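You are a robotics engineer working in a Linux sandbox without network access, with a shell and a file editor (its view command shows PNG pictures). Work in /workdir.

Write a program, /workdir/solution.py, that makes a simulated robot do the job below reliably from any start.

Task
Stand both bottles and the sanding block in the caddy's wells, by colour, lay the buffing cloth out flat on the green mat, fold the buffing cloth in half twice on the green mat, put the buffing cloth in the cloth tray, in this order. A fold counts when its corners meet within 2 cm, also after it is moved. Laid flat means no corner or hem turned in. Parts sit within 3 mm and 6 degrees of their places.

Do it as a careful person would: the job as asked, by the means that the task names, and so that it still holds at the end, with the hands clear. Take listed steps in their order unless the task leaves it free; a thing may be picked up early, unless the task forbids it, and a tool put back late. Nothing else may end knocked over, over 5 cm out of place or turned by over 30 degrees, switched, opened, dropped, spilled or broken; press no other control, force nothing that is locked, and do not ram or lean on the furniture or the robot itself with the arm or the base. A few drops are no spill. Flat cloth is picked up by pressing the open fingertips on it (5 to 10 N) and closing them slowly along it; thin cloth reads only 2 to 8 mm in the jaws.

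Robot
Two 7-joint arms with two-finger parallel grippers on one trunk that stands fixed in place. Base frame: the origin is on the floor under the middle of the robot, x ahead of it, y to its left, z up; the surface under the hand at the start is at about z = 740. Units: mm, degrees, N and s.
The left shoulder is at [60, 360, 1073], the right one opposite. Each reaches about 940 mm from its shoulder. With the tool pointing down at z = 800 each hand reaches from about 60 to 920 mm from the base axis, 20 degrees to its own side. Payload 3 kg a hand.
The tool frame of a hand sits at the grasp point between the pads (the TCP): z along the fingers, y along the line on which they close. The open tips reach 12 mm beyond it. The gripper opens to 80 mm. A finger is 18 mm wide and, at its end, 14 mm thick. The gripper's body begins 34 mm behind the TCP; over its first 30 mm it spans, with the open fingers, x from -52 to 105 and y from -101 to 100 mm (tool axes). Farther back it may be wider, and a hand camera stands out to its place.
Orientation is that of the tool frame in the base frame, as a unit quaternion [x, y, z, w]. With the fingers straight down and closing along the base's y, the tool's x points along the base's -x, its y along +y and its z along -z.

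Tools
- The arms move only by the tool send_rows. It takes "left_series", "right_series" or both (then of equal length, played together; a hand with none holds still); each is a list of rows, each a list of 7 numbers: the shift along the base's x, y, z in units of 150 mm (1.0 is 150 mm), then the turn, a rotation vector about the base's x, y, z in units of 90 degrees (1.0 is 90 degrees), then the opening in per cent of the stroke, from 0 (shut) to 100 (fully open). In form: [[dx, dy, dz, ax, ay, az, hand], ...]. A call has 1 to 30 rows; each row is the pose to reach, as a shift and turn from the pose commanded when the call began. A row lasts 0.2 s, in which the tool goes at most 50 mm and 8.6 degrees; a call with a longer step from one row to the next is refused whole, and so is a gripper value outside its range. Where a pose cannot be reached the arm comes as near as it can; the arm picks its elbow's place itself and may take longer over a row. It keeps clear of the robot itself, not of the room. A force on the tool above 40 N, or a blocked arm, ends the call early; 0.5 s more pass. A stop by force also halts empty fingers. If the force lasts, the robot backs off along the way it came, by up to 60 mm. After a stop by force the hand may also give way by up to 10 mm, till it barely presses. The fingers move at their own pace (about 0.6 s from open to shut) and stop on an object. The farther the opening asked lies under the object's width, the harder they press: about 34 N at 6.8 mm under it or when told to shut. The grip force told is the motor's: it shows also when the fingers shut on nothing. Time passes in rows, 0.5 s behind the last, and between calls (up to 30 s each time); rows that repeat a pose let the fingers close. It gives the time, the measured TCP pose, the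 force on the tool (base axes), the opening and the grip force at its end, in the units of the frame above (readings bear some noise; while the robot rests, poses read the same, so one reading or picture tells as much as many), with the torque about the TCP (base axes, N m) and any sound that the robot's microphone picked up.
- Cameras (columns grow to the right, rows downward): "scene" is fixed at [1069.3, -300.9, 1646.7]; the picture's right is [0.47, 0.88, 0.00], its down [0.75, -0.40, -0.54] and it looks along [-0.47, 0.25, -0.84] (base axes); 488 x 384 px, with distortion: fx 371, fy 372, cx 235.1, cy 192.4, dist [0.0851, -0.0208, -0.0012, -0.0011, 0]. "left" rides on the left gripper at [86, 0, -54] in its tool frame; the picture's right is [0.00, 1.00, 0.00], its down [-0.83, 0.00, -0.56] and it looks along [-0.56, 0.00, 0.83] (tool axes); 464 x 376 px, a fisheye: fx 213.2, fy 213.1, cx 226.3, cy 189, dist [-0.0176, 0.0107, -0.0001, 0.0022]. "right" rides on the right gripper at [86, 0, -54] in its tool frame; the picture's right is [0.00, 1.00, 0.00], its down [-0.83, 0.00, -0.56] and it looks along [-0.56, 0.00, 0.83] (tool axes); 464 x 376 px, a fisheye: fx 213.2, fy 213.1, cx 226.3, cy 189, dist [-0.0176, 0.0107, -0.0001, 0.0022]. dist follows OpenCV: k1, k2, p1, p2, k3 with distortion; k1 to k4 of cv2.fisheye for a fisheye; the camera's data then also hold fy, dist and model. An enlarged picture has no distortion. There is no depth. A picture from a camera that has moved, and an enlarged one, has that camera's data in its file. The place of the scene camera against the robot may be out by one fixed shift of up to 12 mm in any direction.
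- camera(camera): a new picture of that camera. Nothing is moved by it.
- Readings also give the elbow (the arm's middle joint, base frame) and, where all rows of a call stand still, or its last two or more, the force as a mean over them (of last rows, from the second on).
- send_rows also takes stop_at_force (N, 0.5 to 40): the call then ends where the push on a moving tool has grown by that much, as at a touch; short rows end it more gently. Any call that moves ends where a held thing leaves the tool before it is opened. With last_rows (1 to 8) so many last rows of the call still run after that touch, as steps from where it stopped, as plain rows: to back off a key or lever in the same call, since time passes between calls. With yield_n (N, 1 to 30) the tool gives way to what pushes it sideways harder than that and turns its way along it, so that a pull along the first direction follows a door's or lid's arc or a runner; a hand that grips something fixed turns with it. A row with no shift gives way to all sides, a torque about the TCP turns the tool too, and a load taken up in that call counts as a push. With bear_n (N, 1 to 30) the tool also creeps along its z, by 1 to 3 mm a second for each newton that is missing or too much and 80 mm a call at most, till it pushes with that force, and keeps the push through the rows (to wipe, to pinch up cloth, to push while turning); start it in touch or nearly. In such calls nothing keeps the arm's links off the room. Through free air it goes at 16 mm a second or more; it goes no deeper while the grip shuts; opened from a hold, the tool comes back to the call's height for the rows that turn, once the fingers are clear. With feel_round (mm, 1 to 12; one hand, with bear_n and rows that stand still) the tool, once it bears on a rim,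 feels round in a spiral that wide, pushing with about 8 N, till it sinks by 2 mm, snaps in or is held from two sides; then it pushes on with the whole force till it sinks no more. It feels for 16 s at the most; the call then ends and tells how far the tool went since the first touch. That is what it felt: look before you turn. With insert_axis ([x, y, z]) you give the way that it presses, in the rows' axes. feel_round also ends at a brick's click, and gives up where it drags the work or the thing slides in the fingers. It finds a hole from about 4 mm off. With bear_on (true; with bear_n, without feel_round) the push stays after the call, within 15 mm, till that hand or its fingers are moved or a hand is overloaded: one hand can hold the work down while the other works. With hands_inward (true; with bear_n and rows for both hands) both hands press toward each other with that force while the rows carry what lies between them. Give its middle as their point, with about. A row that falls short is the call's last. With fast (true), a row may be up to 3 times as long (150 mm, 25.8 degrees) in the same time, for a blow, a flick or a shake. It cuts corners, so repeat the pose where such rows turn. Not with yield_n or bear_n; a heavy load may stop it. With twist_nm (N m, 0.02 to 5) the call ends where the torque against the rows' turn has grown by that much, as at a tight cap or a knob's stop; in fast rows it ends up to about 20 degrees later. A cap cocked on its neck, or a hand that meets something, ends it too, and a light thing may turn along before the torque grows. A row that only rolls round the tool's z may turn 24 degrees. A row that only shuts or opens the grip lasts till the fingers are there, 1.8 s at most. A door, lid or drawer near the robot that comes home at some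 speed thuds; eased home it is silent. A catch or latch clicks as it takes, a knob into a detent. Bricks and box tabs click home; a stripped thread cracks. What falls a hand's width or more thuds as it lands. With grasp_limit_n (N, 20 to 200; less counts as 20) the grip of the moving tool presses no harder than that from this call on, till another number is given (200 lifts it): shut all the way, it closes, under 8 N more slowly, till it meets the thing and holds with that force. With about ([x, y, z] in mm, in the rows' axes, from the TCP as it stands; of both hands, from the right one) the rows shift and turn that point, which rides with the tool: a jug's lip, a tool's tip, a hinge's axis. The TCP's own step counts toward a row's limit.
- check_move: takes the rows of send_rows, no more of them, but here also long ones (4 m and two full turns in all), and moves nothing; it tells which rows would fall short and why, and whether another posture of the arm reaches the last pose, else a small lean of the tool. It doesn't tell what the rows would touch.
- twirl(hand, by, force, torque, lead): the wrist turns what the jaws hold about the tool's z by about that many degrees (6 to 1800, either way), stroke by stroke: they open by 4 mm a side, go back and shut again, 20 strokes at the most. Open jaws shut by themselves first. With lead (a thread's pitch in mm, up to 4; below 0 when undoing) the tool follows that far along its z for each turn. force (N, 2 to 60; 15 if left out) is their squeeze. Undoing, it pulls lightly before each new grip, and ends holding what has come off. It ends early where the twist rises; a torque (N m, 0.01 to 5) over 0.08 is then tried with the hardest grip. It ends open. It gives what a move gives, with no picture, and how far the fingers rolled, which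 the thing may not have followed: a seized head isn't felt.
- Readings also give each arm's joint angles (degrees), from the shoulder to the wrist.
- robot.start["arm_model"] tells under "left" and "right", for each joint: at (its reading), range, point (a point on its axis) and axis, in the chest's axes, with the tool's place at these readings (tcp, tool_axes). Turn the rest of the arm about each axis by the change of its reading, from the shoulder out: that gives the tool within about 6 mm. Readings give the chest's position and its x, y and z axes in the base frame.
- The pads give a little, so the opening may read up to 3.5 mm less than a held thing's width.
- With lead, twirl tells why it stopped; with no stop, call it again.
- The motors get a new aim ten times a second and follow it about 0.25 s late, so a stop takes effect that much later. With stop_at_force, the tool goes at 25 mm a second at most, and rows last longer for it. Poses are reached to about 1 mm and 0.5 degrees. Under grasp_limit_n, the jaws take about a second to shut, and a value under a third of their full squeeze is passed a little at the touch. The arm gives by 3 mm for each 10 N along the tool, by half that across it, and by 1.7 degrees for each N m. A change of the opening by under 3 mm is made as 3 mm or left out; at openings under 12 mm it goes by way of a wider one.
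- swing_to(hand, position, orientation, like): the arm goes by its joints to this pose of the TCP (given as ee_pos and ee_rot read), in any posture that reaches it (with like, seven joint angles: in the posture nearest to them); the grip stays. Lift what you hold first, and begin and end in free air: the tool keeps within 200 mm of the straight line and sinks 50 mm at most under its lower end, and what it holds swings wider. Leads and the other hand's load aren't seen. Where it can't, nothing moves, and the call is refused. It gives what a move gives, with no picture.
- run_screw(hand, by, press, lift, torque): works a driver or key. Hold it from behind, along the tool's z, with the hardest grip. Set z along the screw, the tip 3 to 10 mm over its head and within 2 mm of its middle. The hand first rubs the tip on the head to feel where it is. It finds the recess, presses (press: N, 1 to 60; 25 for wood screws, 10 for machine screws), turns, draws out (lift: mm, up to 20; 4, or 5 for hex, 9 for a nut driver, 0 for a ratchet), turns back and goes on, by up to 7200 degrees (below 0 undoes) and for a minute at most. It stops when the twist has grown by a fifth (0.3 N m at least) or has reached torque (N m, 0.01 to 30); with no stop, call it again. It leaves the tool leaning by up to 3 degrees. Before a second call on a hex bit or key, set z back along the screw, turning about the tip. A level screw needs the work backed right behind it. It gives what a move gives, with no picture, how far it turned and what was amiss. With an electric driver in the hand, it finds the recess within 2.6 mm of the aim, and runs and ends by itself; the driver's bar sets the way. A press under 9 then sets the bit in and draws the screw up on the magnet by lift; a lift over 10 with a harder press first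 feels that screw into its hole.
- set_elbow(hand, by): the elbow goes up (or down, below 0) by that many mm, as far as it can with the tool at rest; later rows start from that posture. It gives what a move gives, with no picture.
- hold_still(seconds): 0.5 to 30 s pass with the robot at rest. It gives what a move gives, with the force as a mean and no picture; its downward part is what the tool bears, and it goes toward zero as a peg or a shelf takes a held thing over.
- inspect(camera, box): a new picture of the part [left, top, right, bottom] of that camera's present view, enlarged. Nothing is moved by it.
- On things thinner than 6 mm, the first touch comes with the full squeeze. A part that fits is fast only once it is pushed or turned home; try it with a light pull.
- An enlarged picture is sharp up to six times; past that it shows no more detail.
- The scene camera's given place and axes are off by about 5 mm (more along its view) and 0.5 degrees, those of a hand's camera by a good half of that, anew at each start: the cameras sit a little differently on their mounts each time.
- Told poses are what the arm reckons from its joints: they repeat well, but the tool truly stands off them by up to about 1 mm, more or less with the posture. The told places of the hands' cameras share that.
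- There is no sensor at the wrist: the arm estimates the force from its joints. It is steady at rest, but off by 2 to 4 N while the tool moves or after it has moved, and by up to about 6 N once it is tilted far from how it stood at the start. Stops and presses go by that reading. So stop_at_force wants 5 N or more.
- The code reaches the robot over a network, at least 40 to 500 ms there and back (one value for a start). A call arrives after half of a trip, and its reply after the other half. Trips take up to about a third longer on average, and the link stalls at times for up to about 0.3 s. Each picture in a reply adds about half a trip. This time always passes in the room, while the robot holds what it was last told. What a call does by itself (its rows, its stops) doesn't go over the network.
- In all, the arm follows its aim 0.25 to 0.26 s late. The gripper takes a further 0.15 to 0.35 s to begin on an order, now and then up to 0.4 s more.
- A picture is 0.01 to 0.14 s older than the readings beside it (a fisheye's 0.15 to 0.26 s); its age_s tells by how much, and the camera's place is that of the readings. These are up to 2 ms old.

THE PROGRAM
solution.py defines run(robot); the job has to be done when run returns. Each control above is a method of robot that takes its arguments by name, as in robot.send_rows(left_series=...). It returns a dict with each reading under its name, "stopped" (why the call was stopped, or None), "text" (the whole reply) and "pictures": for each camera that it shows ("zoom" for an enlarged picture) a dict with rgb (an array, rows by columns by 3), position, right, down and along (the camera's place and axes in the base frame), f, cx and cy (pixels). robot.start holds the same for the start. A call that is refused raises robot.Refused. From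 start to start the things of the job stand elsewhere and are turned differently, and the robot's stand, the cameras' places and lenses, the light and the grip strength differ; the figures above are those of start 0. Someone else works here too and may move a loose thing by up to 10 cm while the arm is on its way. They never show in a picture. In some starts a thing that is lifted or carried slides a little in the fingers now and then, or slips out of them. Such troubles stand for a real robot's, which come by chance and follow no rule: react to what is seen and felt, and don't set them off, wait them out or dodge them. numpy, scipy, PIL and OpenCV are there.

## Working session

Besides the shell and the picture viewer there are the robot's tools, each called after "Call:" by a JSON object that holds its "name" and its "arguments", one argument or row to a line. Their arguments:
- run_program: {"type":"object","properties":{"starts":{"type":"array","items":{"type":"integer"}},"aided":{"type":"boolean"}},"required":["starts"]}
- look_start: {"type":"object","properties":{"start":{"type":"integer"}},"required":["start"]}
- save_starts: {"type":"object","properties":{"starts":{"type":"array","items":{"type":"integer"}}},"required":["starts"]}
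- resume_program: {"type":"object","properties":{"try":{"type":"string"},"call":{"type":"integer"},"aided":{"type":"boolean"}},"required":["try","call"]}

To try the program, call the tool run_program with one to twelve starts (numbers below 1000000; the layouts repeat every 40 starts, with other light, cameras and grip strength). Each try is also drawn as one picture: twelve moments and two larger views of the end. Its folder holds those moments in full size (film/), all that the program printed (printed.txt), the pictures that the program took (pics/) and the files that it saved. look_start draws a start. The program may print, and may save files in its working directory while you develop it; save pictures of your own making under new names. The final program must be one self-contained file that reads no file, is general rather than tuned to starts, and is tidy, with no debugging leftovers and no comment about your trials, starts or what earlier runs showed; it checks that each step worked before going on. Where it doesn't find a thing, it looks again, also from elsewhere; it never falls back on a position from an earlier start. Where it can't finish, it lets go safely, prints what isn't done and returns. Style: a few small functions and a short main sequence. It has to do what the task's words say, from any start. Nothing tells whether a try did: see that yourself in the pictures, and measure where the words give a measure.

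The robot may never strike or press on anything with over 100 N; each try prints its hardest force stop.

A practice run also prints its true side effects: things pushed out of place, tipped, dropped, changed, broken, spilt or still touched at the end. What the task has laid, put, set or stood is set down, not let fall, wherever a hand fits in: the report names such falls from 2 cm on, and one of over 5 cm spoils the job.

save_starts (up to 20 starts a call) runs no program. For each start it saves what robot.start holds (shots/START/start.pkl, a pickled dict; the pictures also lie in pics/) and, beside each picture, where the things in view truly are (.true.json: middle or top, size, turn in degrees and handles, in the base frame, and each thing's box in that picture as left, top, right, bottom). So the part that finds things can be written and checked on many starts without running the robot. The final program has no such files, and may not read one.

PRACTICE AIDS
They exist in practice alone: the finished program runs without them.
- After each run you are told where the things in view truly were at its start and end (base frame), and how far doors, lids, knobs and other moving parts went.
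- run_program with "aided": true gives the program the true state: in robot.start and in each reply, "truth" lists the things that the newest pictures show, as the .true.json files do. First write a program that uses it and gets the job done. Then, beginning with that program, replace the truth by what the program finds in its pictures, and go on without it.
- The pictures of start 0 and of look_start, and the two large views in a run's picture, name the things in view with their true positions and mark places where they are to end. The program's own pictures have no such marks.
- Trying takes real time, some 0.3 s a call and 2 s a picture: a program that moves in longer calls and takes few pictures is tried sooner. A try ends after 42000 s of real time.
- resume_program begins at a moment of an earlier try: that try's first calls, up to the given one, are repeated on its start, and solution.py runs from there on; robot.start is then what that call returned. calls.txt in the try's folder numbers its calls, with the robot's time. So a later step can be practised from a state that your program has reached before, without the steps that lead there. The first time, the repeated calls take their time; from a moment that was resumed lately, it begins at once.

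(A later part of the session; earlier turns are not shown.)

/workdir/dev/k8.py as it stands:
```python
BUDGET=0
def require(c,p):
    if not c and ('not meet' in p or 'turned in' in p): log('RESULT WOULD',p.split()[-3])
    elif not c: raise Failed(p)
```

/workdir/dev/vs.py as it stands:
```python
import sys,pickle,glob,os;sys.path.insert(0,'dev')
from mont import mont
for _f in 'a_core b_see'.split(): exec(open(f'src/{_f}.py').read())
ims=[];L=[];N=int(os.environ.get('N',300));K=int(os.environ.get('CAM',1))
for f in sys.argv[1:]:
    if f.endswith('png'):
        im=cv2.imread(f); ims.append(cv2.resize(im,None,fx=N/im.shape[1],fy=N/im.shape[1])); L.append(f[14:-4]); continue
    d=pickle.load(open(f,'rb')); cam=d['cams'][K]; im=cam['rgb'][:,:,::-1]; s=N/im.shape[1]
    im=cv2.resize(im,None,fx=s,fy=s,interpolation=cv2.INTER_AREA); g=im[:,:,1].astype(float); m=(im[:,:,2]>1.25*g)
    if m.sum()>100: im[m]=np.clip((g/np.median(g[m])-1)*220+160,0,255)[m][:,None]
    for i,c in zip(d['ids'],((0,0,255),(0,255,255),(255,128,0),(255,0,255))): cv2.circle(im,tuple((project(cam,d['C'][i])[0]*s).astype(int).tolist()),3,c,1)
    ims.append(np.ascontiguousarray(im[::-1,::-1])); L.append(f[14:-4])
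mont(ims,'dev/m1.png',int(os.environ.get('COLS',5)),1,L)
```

```bash
cd /workdir; grep -n "^def find_block_top" -B22 -A32 src/c1_partsee.py; ls runs/179_start84/pics | tail -12 | tr '\n' ' '; grep -h '^ink' runs/1[5-7]*/log.txt | cut -c1-90 | head -12; rm -f dev/m1.png; N=300 COLS=5 python3 dev/vs.py $(ls runs/179_start84/pics/*.png | tail -5)
```

```text
165-
166-
167-def check_caddy(rig, hand, parts, caddy):
168-    """A close look at the caddy. Returns its exact place and the parts that are not in their wells."""
169-    def seated(part):
170-        mask, sleeve = colour_mask(cam['rgb'], part.colour), [(put(part.sleeve, caddy), 1)]
171-        home, perched = (likeness(cam, mask, sleeve + [(put(p + [0, 0, z], part.seat(caddy)), c)
172-                                                       for p, c in part.shapes[0].pieces]) for z in (0, 20))
173-        log('   seated?', part.name, round(home, 2), round(perched, 2), round(likeness(cam, mask, sleeve), 2))
174-        return home > max(0.5, perched - 0.05, likeness(cam, mask, sleeve))
175-
176-    cam = look_closely(rig, hand, caddy, box_body(220, 100, 0, 100), 70, 10)
177-    dbg_pic(rig, 'close')
178-    caddy = fit(caddy_views([cam], parts), caddy)[0]
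179-    loose = [p for p in parts if not seated(p)]
180-    caddy = fit(caddy_views([cam], loose), caddy, (4, 2))[0]
181-    log('close', caddy.round(1), rig.robot.T.get('polishing caddy', {}).get('centre'))
182-    for part in set(parts) - set(loose):
183-        part.shape, part.place = part.shapes[0], part.seat(caddy)
184-    return caddy, loose
185-
186-
187:def find_block_top(rig, hand, part):
188-    """Looks round a block that has fallen for the face with the lettering, which is its top."""
189-    out = heading(outward(hand, part.place))
190-    first = wrap(SIDE[hand] * (out - part.place[3]) + 45 + 45, 90) - 45
191-    cams = [look_closely(rig, hand, part.place, box_body(80, 80, 0, 50), turn, 0, 190) for turn in (first, first + 180)]
192-    dbg_pic(rig, 'blocktop')
193-    views = [(cam, colour_mask(cam['rgb'], part.colour)) for cam in cams]
194-    on_end = Shape(box_body(46, 29.5, 0, 49.5), fallen=True)
195-    (place, _, _), shape = max(((fit([(*v, s.body) for v in views], part.place + [0, 0, 0, turn]), s)
196-                                for s in part.shapes + [on_end] for turn in (0, 90)), key=lambda f: f[0][1])
197-    grid = np.stack(np.mgrid[-0.35:0.35:30j, -0.35:0.35:30j], -1).reshape(-1, 2)
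198-    ink = {}
199-    for axis, sign, turn in ((2, 1, None), (0, 1, 0), (1, 1, 90), (0, -1, 180), (1, -1, 270)):
200-        face = put((np.insert(grid, axis, sign / 2, 1) + [0, 0, 0.5]) * shape.size, place)
201-        normal = face.mean(0) - put(shape.body, place).mean(0)
202-        cam = max(cams, key=lambda c: unit(c['position'] - face.mean(0)) @ normal)
203-        shade = ndimage.map_coordinates(cam['rgb'][..., 0].astype(float), project(cam, face).T[::-1], order=1)
204-        ink[turn] = np.mean(shade < 0.62 * np.median(shade))
205-    turn = max(ink, key=ink.get)
206-    log('ink', {k: round(float(v), 3) for k, v in ink.items()}, shape.size, place.round())
207-    if ink[turn] < 0.02:
208-        part.shape, part.place = Shape(shape.body, fallen=True), place
209-    elif turn is None:
210-        part.shape, part.place = part.shapes[0], place
211-    else:
212-        part.shape, part.place = on_end if shape.top > 40 else shape, place + [0, 0, 0, turn]
255_zoom.json 255_zoom.png 257_zoom.json 257_zoom.png 260_zoom.json 260_zoom.png 262_zoom.json 262_zoom.png 265_zoom.json 265_zoom.png 267_zoom.json 267_zoom.png ink {None: 0.069, 0: 0.0, 90: 0.0, 180: 0.0, 270: 0.0} [49.5 29.5 46. ] [ 630. -381.  740.
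ink {None: 0.082, 0: 0.004, 90: 0.0, 180: 0.0, 270: 0.001} [49.5 29.5 46. ] [ 639. -358.  
ink {None: 0.093, 0: 0.0, 90: 0.0, 180: 0.0, 270: 0.0} [49.5 29.5 46. ] [ 626. -414.  740.
ink {None: 0.0, 0: 0.0, 90: 0.0, 180: 0.002, 270: 0.0} [46.  29.5 49.5] [ 634. -333.  740.
ink {None: 0.0, 0: 0.0, 90: 0.0, 180: 0.0, 270: 0.0} [46.  29.5 49.5] [ 634. -333.  740.  
ink {None: 0.0, 0: 0.0, 90: 0.0, 180: 0.0, 270: 0.0} [46.  29.5 49.5] [ 634. -333.  740.  
ink {None: 0.0, 0: 0.0, 90: 0.0, 180: 0.0, 270: 0.0} [49.5 29.5 46. ] [ 647. -327.  740.  
ink {None: 0.0, 0: 0.0, 90: 0.0, 180: 0.0, 270: 0.0} [46.  29.5 49.5] [ 675. -378.  740.  
ink {None: 0.0, 0: 0.0, 90: 0.0, 180: 0.0, 270: 0.0} [49.5 29.5 46. ] [ 704. -433.  740.  
ink {None: 0.0, 0: 0.0, 90: 0.0, 180: 0.0, 270: 0.0} [46.  29.5 49.5] [ 731. -482.  740.  
ink {None: 0.0, 0: 0.0, 90: 0.0, 180: 0.0, 270: 0.0} [46.  29.5 49.5] [ 789. -482.  740.  
ink {None: 0.0, 0: 0.006, 90: 0.0, 180: 0.0, 270: 0.0} [46.  29.5 49.5] [ 842. -459.  740.
```

View /workdir/dev/m1.png

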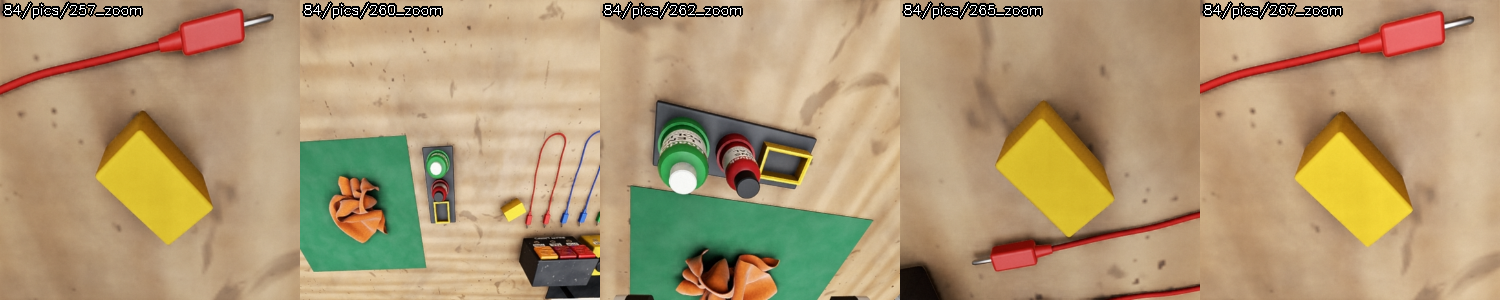

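```bash
cd /workdir; wc -l src/*.py dev/q.py dev/k8.py dev/n0.py; cat src/a_core.py src/b_see.py
```

```text
   292 src/a_core.py
   186 src/b_see.py
   212 src/c1_partsee.py
   204 src/c2_parts.py
   165 src/d1_clothsee.py
   114 src/d2_stack.py
   216 src/e_hold.py
   261 src/f_spread.py
   270 src/g_fold.py
    51 src/h_main.py
    66 dev/q.py
     4 dev/k8.py
    22 dev/n0.py
  2063 total
import itertools

import cv2
import numpy as np
from scipy import ndimage, optimize, signal
from scipy.spatial.transform import Rotation as Rot

HANDS = ('left', 'right')
SIDE = {'left': 1, 'right': -1}
OTHER = {'left': 'right', 'right': 'left'}
SHOULDER = {h: np.array([60.0, 360.0 * SIDE[h], 1073.0]) for h in HANDS}
UPPER_ARM, FOREARM = 327.0, 393.0
ARM_SPAN = 703.0        # shoulder to wrist, a little short of the stretched arm
TIP = 12.0              # fingertips beyond the TCP
BENCH = 740.0
MAT, MAT_SIZE = 742.0, (380.0, 400.0)
CLOTH = 296.0           # side of the square cloth
HALF = CLOTH / 2
TRAY_SIZE, TRAY_FLOOR, TRAY_RIM = 210.0, 744.0, 765.0
OVER, CLEAR = 900.0, 1190.0     # TCP heights above the filled caddy, and above everything on the bench
LENS = np.array([86.0, 0.0, -54.0])     # hand camera in the tool frame
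BODY = np.array([[(-23, -102, -105), (23, 102, -34)],       # boxes round the gripper, its camera and the wrist
                 [(-53, -24, -105), (105, 24, -49)], [(-62, -62, -280), (62, 62, -105)]])


class Failed(Exception):
    """A step could not be done."""


def require(condition, problem):
    if not condition:
        raise Failed(problem)


# ---------------------------------------------------------------- geometry

def first(entry):
    return entry[0]


def norm(v):
    return float(np.linalg.norm(v))


def unit(v):
    return np.asarray(v, float) / (norm(v) + 1e-9)


def wrap(angle, period=360):
    return (angle + period / 2) % period - period / 2


def heading(v):
    return float(np.degrees(np.arctan2(v[1], v[0])))


def way(angle):
    return np.array([np.cos(np.radians(angle)), np.sin(np.radians(angle))])


def left_of(v):
    return np.array([-v[1], v[0]])


class Rect:
    """A rectangle on the bench; its axis u points away from the robot, v to the left."""

    def __init__(self, centre, angle, size):
        quarter = round(angle / 90)
        self.centre, self.angle = np.asarray(centre[:2], float), angle - 90 * quarter
        self.size = np.array(size[::-1] if quarter % 2 else size, float)
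        self.axes = np.array([way(self.angle), way(self.angle + 90)])

    def at(self, u, v):
        return self.centre + np.array([u, v]) @ self.axes

    def local(self, xy):
        return (np.asarray(xy) - self.centre) @ self.axes.T

    def inset(self, xy):
        """How far inside the border points lie."""
        return (self.size / 2 - np.abs(self.local(xy))).min(-1)


def pose(xy, z, yaw=0.0, lean=(0, 0), gap=80.0):
    """A hand's pose: place, turn about the vertical, the way the fingers lean (degrees), opening."""
    return np.array([xy[0], xy[1], z, yaw, lean[0], lean[1], gap], float)


def changed(q, xy=None, z=None, yaw=None, lean=None, gap=None):
    q = q.copy()
    for where, value in ((slice(0, 2), xy), (2, z), (3, yaw), (slice(4, 6), lean), (6, gap)):
        if value is not None:
            q[where] = value
    return q


def tool_rot(q):
    return (Rot.from_rotvec([q[5], -q[4], 0], degrees=True) * Rot.from_euler('z', q[3], degrees=True)
            * Rot.from_quat([0, 1, 0, 0]))


def finger_way(q):
    tilt = np.radians(np.hypot(q[4], q[5]))
    return np.array([*unit(q[4:6]) * np.sin(tilt), -np.cos(tilt)])


def outward(hand, xy):
    return unit(np.asarray(xy[:2]) - SHOULDER[hand][:2])


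def nearer_hand(xy):
    return 'left' if xy[1] > 0 else 'right'


def stretch(hand, q):
    """Distance from the shoulder to the wrist that a pose needs."""
    axis = finger_way(q)
    v = q[:3] - 207 * axis - SHOULDER[hand]
    along = v @ axis
    return float(np.hypot(along, norm(v - along * axis) - 88))


def wrist_bend(hand, q):
    """Angle between the forearm and the fingers; near zero the wrist would have to spin round."""
    lean = q[4:6] @ outward(hand, q)
    wrist = [norm(q[:2] - SHOULDER[hand][:2]), q[2] - SHOULDER[hand][2]] + 207 * way(90 + lean) - 88 * way(lean)
    cosine = (norm(wrist) ** 2 + FOREARM ** 2 - UPPER_ARM ** 2) / (2 * norm(wrist) * FOREARM)
    return 78 + heading(wrist) - np.degrees(np.arccos(min(cosine, 1))) - lean


def body_height(q):
    """How high the lowest point of the hand, fingers apart, is over the bench."""
    return q[2] - BENCH + (BODY * tool_rot(q).as_matrix()[2]).min(1).sum(1).min()


def leaned_out(hand, q, span=ARM_SPAN):
    """The pose with the fingers leaning outward as far as the arm's length calls for, and lifted if it has to be."""
    best = q
    for extra in range(1, 60):
        if stretch(hand, best) <= span:
            break
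        trial = changed(q, lean=q[4:6] + extra * outward(hand, q))
        if stretch(hand, trial) > stretch(hand, best):
            break
        best = trial
    return q if best is q else changed(best, z=q[2] + max(0, 8 - body_height(best)))


def easy_yaw(hand, xy):
    """The yaw at which the last joint is in the middle of its range."""
    return heading(outward(hand, xy)) - 45 * SIDE[hand]


def yaw_for(hand, xy, yaw, period=360):
    return easy_yaw(hand, xy) + wrap(yaw - easy_yaw(hand, xy), period)


def clearance(q, points):
    """How near the hand comes to any of the points and, fingers apart, to the bench."""
    local = (points - q[:3]) @ tool_rot(q).as_matrix()
    local[:, 1] = np.abs(local[:, 1])
    pad = q[6] / 2
    boxes = np.array([[(-9, pad, -12), (9, pad + 15, TIP)], [(-12, pad, -34), (12, pad + 28, -12)], *BODY])
    outside = np.maximum(boxes[:, None, 0] - local, local - boxes[:, None, 1])
    return float(min(body_height(q), (np.linalg.norm(np.maximum(outside, 0), axis=2) + np.minimum(outside.max(2), 0)).min()))


def awkwardness(hand, q, obstacles):
    """A cost that is small for a roomy pose in easy reach, and over 100 for one that cannot be taken."""
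    room, far = clearance(q, obstacles), stretch(hand, q)
    twist = abs(q[3] - easy_yaw(hand, q))
    return (max(0, 20 - room) + 30 * max(0, 6 - room) + 0.2 * max(0, far - ARM_SPAN + 25) + 20 * max(0, far - ARM_SPAN)
            + 0.02 * twist + 4 * max(0, twist - 140) + 2 * max(0, 18 - wrist_bend(hand, q)))


# ---------------------------------------------------------------- the arms

def row(position, rotation, q):
    """The row that takes a hand from a position and rotation to a pose."""
    return [*((q[:3] - position) / 150).tolist(), *((tool_rot(q) * rotation.inv()).as_rotvec(degrees=True) / 90).tolist(),
            float(np.clip(q[6] / 0.8, 0, 100))]


class Rig:
    """Moves the hands through absolute poses and keeps the newest readings."""

    def __init__(self, robot):
        self.robot = robot
        self.read = robot.start
        self.mount = {h: np.zeros(6) for h in HANDS}
        self.obstacles, self.slack = np.zeros((1, 3)), 0
        self.aim = {h: self.measured(h, min(self.opening(h), 80.0)) for h in HANDS}

    def pos(self, hand):
        return np.array(self.read[hand + '_ee_pos'], float)

    def rot(self, hand):
        return Rot.from_quat(self.read[hand + '_ee_rot'])

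    def opening(self, hand):
        return float(self.read[hand + '_opening'])

    def measured(self, hand, gap):
        p, axis = self.pos(hand), self.rot(hand).apply([0, 0, 1])
        q = pose(p, p[2], 0, unit(axis[:2]) * np.degrees(np.arccos(np.clip(-axis[2], -1, 1))), gap)
        roll = (tool_rot(q).inv() * self.rot(hand)).as_rotvec(degrees=True)[2]
        return changed(q, yaw=yaw_for(hand, p, -roll))

    def trace(self, ways, step, span):
        """Poses, one a row, along straight lines through each hand's waypoints."""
        now = {h: self.measured(h, self.aim[h][6]) for h in ways}
        rows = {h: [] for h in ways}
        for i in range(max(len(w) for w in ways.values())):
            goal = {h: w[min(i, len(w) - 1)] for h, w in ways.items()}
            part = np.linspace(0, 1, 41)
            fine = {h: np.array([leaned_out(h, now[h] + (goal[h] - now[h]) * t, span) if t else now[h] for t in part])
                    for h in ways}
            cost = np.full(40, 1e-4)
            for path in fine.values():
                d = np.diff(path, axis=0)
                turn = np.hypot(d[:, 3], np.hypot(d[:, 4], d[:, 5])) + 0.3 * np.hypot(d[:, 4], d[:, 5])
                cost = np.maximum(cost, np.maximum(np.linalg.norm(d[:, :3], axis=1) / step, turn / 7.8))
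            run = np.r_[0, np.cumsum(cost)]
            marks = np.linspace(0, run[-1], int(np.ceil(run[-1])) + 1)[1:]
            for h, path in fine.items():
                rows[h] += list(np.array([np.interp(marks, run, column) for column in path.T]).T)
                now[h] = path[-1]
        return rows

    def move(self, ways, step=45.0, hold=0, exact=False, **options):
        """ways: {hand: [pose, ...]}. Unless exact, far hands lean outward. Returns why it was stopped, or None."""
        rows = {h: r + [r[-1]] * hold for h, r in self.trace(ways, step, np.inf if exact else ARM_SPAN).items()}
        for h in ways:
            least = min(1, clearance(self.measured(h, self.aim[h][6]), self.obstacles) - 1)
            if min(clearance(q, self.obstacles) for q in rows[h]) < least:
                log('  NO ROOM', h, min(rows[h], key=lambda q: clearance(q, self.obstacles)).round().tolist())
                return 'no room'
        base = {h: (self.pos(h), self.rot(h)) for h in ways}
        self.aim.update({h: w[-1].copy() for h, w in ways.items()})
        for begin in range(0, len(next(iter(rows.values()))), 30):
            series = {}
            for h in ways:
                part, (p, r) = rows[h][begin:begin + 30], base[h]
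                series[h + '_series'] = [row(p, r, q) for q in part]
                base[h] = (part[-1][:3], tool_rot(part[-1]))
            self.read = self.robot.send_rows(**series, **options)
            if self.read['stopped'] or any(norm(self.pos(h) - base[h][0]) > 9 for h in ways):
                return self.read['stopped'] or 'out of reach'
        return None

    def rise(self, hand, z):
        return self.move({hand: [changed(self.measured(hand, self.aim[hand][6]), z=z)]}, step=25, exact=True)

    def settle(self, hand, elbow=0):
        """In free air, swings an arm that is wound up or short of its aim into a plain posture,
        with the elbow this far inward."""
        joints, q = self.read[hand + '_joint angles'], leaned_out(hand, self.aim[hand])
        if abs(joints[2] + elbow) > 18 or abs(joints[4]) > 80 or norm(self.pos(hand) - q[:3]) > 9:
            out = heading(outward(hand, q))
            plain = [elbow - SIDE[hand] * out, joints[1], -elbow, joints[3], 0, 70, float(SIDE[hand] * (q[3] - out))]
            t = self.read['t']  # DBG
            try:
                self.read = self.robot.swing_to(hand=hand, position=q[:3].tolist(),
                                                orientation=tool_rot(q).as_quat().tolist(), like=plain)
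            except self.robot.Refused:
                self.aim[hand] = self.measured(hand, q[6])
            log('settle', hand, joints, '->', self.read[hand + '_joint angles'], round(self.read['t'] - t, 1), self.read['stopped'])

    def grip(self, hands, gaps, **options):
        """Takes the fingers through these openings, a row each, with the hands at rest."""
        rows = [[0, 0, 0, 0, 0, 0, float(g / 0.8)] for g in gaps]
        self.read = self.robot.send_rows(**{h + '_series': rows for h in hands}, **options)
        for h in hands:
            self.aim[h][6] = gaps[-1]
        return self.read['stopped']


def parked(hand):
    return pose((440, 420 * SIDE[hand]), CLEAR)


def park(rig, hands=HANDS):
    rig.move({h: [changed(rig.aim[h], z=max(rig.aim[h][2], OVER)), parked(h)] for h in hands})
    for hand in hands:
        rig.settle(hand)


def make_way(rig, hand):
    """Parks the other hand, unless it is parked. This one draws back with it, as it may stand in its way."""
    if norm(rig.aim[OTHER[hand]][:3] - parked(OTHER[hand])[:3]) > 1:
        park(rig)


# ---------------------------------------------------------------- cameras

def project(cam, points):
    d = np.atleast_2d(np.asarray(points, float)) - cam['position']
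    x, y, z = d @ cam['right'], d @ cam['down'], d @ cam['along']
    k = cam.get('dist')
    if k is not None and cam.get('model') == 'fisheye':
        r = np.hypot(x, y) + 1e-9
        t = np.arctan2(r, z)
        scale = t * np.polyval([k[3], k[2], k[1], k[0], 1], t * t) / r
        a, b = x * scale, y * scale
    else:
        a, b = x / np.maximum(z, 1), y / np.maximum(z, 1)
        if k is not None:
            r2 = np.minimum(a * a + b * b, 2.0)
            scale = np.polyval([k[4], k[1], k[0], 1], r2)
            a, b = (a * scale + 2 * k[2] * a * b + k[3] * (r2 + 2 * a * a),
                    b * scale + k[2] * (r2 + 2 * b * b) + 2 * k[3] * a * b)
    return np.stack([cam['f'] * a + cam['cx'], cam.get('fy', cam['f']) * b + cam['cy']], 1)


def turned(cam, turn, position):
    return dict(cam, position=position, **{a: turn.apply(np.array(cam[a])) for a in ('right', 'down', 'along')})


def remounted(cam, mount):
    """A hand's camera shifted (mm) and turned (degrees) in the tool's axes."""
    shift, turn = cam['tool'].apply(np.reshape(mount, (2, 3)))
    return turned(cam, Rot.from_rotvec(turn, degrees=True), cam['position'] + shift)


def picture(rig, hand, points=None):
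    """A picture of a hand's camera; with points, an enlarged one of the part that holds them."""
    if points is None:
        cam = rig.robot.camera(camera=hand)['pictures'][hand]
    else:
        start = rig.robot.start
        whole = turned(start['pictures'][hand], rig.rot(hand) * Rot.from_quat(start[hand + '_ee_rot']).inv(),
                       rig.pos(hand) + rig.rot(hand).apply(LENS))
        size, uv = np.array(whole['rgb'].shape[1::-1]), project(whole, points)
        low, high = np.clip(uv.min(0), 0, size - 24), np.clip(uv.max(0) + 1, 24, size)
        box = [int(v) for v in (*low, *np.maximum(high, low + 24))]
        cam = rig.robot.inspect(camera=hand, box=box)['pictures']['zoom']
    return remounted(dict(cam, tool=rig.rot(hand)), rig.mount[hand])


def view_pose(target, distance, yaw, lean=(0, 0), slant=18):
    """A pose from which the hand's camera sees the target at this slant against the fingers."""
    q = pose((0, 0), 0, yaw, lean)
    sight = np.array([-np.sin(np.radians(slant)), 0, np.cos(np.radians(slant))])
    q[:3] = np.asarray(target) - tool_rot(q).apply(LENS + distance * sight)
    return q


def hsv(rgb):
    """Hue in degrees, saturation and value from 0 to 1."""
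    return cv2.split(cv2.cvtColor(rgb.astype(np.float32) / 255, cv2.COLOR_RGB2HSV))


class Plan:
    """A picture laid onto a level plane: a square map round a point."""

    def __init__(self, cam, centre, half, z, grain=1.0):
        self.cam, self.grain, self.origin = cam, grain, np.asarray(centre[:2], float) - half
        steps = np.arange(0, 2 * half, grain)
        self.x, self.y = np.meshgrid(self.origin[0] + steps, self.origin[1] + steps)
        self.points = np.stack([self.x.ravel(), self.y.ravel(), np.full(self.x.size, z)], 1)
        uv = project(cam, self.points).astype(np.float32).reshape(*self.x.shape, 2)
        height, width = cam['rgb'].shape[:2]
        self.seen = (uv[..., 0] >= 0) & (uv[..., 0] <= width - 1) & (uv[..., 1] >= 0) & (uv[..., 1] <= height - 1)
        self.rgb = cv2.remap(cam['rgb'], uv, None, cv2.INTER_LINEAR)

    def place(self, pixels):
        return self.origin + np.asarray(pixels, float).reshape(-1, 2) * self.grain

    def sample(self, image, xy):
        return ndimage.map_coordinates(image, ((np.atleast_2d(xy) - self.origin) / self.grain).T[::-1],
                                       order=1, mode='nearest')


# ---------------------------------------------------------------- finding rigid things

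def box_body(length, width, low, high):
    return np.array([[a * length / 2, b * width / 2, z] for a in (-1, 1) for b in (-1, 1) for z in (low, high)])


def round_body(diameter, low, high):
    return np.array([[*way(a) * diameter / 2, z] for a in range(0, 360, 10) for z in (low, high)])


def put(body, place):
    """A body's points at a place: x, y, z and the turn about the vertical."""
    c, s = way(place[3])
    return body @ np.array([[c, s, 0], [-s, c, 0], [0, 0, 1]]) + place[:3]


def colour_mask(rgb, colour):
    hue, sat, val = hsv(cv2.GaussianBlur(rgb, (0, 0), 0.6))
    if colour == 'dark':
        return (val < 0.16) | ((val < 0.68) & (sat < np.maximum(0.2, 0.75 - 1.2 * val)))
    if colour == 'yellow':      # pale in the light, a deep brown in the shade
        return (hue > np.minimum(16 + 28 * val, 33)) & (hue < 70) & (sat > np.clip(1.5 - hue / 50, 0.35, 0.72)) & (val > 0.1)
    middle, spread, least = {'green': (135, 45, 0.25), 'blue': (215, 25, 0.3), 'red': (354, 17, 0.45)}[colour]
    return (np.abs(wrap(hue - middle)) < spread) & (sat > least) & (val > 0.08)


def find_edges(cam, mask, body, place, reach, count=64):
    """Follows a convex body's silhouette and finds the border of its colour within reach (mm) of it.
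    Returns the body's points, and for each the line in the picture that it should fall on, scaled to mm."""
    uv = project(cam, put(body, place))
    hull = cv2.convexHull(uv.astype(np.float32), returnPoints=False)[:, 0]
    hull = np.r_[hull, hull[0]]
    sides = np.diff(uv[hull], axis=0)
    run = np.r_[0, np.cumsum(np.linalg.norm(sides, axis=1))]
    marks = (np.arange(count) + 0.5) * run[-1] / count
    own = np.stack([np.interp(marks, run, c) for c in body[hull].T], 1)
    normal = sides[np.searchsorted(run, marks) - 1][:, ::-1] * [1, -1]
    normal /= np.linalg.norm(normal, axis=1, keepdims=True)
    scale = norm(put(body, place).mean(0) - cam['position']) / cam['f']
    steps = np.arange(-reach / scale - 2, reach / scale + 2, 0.5)
    between = steps[:-1] + 0.25
    start = project(cam, put(own, place))
    lines = (start[:, None] + steps[:, None] * normal[:, None]).astype(np.float32)
    inside = cv2.remap(mask.astype(np.float32), lines, None, cv2.INTER_LINEAR, borderMode=cv2.BORDER_REPLICATE) > 0.5
    border = inside[:, :-1] & ~inside[:, 1:] & (np.abs(between) <= reach / scale)
    nearest = between[np.where(border, np.abs(between), np.inf).argmin(1)]
    shades = cv2.remap(cam['rgb'].astype(np.float32), lines, None, cv2.INTER_LINEAR)
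    weight = ((np.diff(shades, axis=1) ** 2).sum(2) + 1e-6) * (np.abs(between - nearest[:, None]) <= 1.5)
    offset = (normal * start).sum(1) + weight @ between / weight.sum(1)
    found = border.any(1)
    return own[found], scale * normal[found], scale * offset[found]


def fit(views, place, reaches=(12, 6, 3), with_mount=False):
    """Fits bodies that share one place to pictures, if asked together with the camera's mount.
    views: (camera, mask, body). Returns the place, the share of the silhouettes found there, and the mount."""
    views = [(cam, ndimage.binary_fill_holes(mask), body) for cam, mask, body in views]
    trust = np.array([1e-3, 1e-3, 1e-2, 0.5, 0.5, 0.5, 5, 5, 5])[:9 if with_mount else 3]

    def unpack(x):
        cams = [remounted(cam, x[3:]) if with_mount else cam for cam, _, _ in views]
        return np.asarray(place, float) + [x[0], x[1], 0, x[2]], cams

    def misfit(x):
        at, cams = unpack(x)
        return np.concatenate([(project(cam, put(own, at)) * normal).sum(1) - offset
                               for cam, (own, normal, offset) in zip(cams, edges)])

    x = np.zeros(len(trust))
    for reach in reaches:
        at, cams = unpack(x)
        edges = [find_edges(cam, mask, body, at, reach) for cam, (_, mask, body) in zip(cams, views)]
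        x = optimize.least_squares(lambda x: np.r_[trust * x, np.arctan(misfit(x) * 2 / reach) * reach / 2],
                                   x, max_nfev=20).x
    at, cams = unpack(x)
    tolerance = max(1.5, 1.3 * norm(at[:3] - cams[0]['position']) / cams[0]['f'])
    return at, (np.abs(misfit(x)) < tolerance).sum() / (64 * len(views)), x[3:]


def find_sheet(cams, colour, size, z):
    """A rectangular patch of one colour and about this size, from the camera that is nearest to it."""
    found = []
    for cam in cams:
        plan = Plan(cam, (680, 0), 800, z, 2.5)
        mask = ndimage.binary_opening(colour_mask(plan.rgb, colour), iterations=3)
        for contour in cv2.findContours(mask.astype(np.uint8), cv2.RETR_EXTERNAL, cv2.CHAIN_APPROX_SIMPLE)[0]:
            points = plan.place(contour).astype(np.float32)
            centre, sides, angle = cv2.minAreaRect(points)
            if max(abs(s / size - 1) for s in sides) < 0.14 and cv2.contourArea(points) > 0.6 * size ** 2:
                found.append((norm(centre - cam['position'][:2]), Rect(centre, angle, sides)))
    return min(found, key=lambda f: f[0])[1] if found else None


def survey(rig, last_tray=None):
    """Finds the mat and the tray from high above. A tray that the cloth hides is taken to stand where it was last seen."""
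    mat = tray = None
    for x, y in ((520, 330), (610, 240), (450, 390)):
        rig.move({h: [changed(rig.aim[h], z=CLEAR), pose((x, SIDE[h] * y), CLEAR)] for h in HANDS}, hold=1)
        cams = [picture(rig, h) for h in HANDS]
        mat = mat or find_sheet(cams, 'green', 380, MAT)
        tray = tray or find_sheet(cams, 'blue', TRAY_SIZE, TRAY_RIM - 6)
        if last_tray or (mat and tray):
            return mat, tray or last_tray
    raise Failed('the tray was not found' if mat else 'the mat was not found')
```

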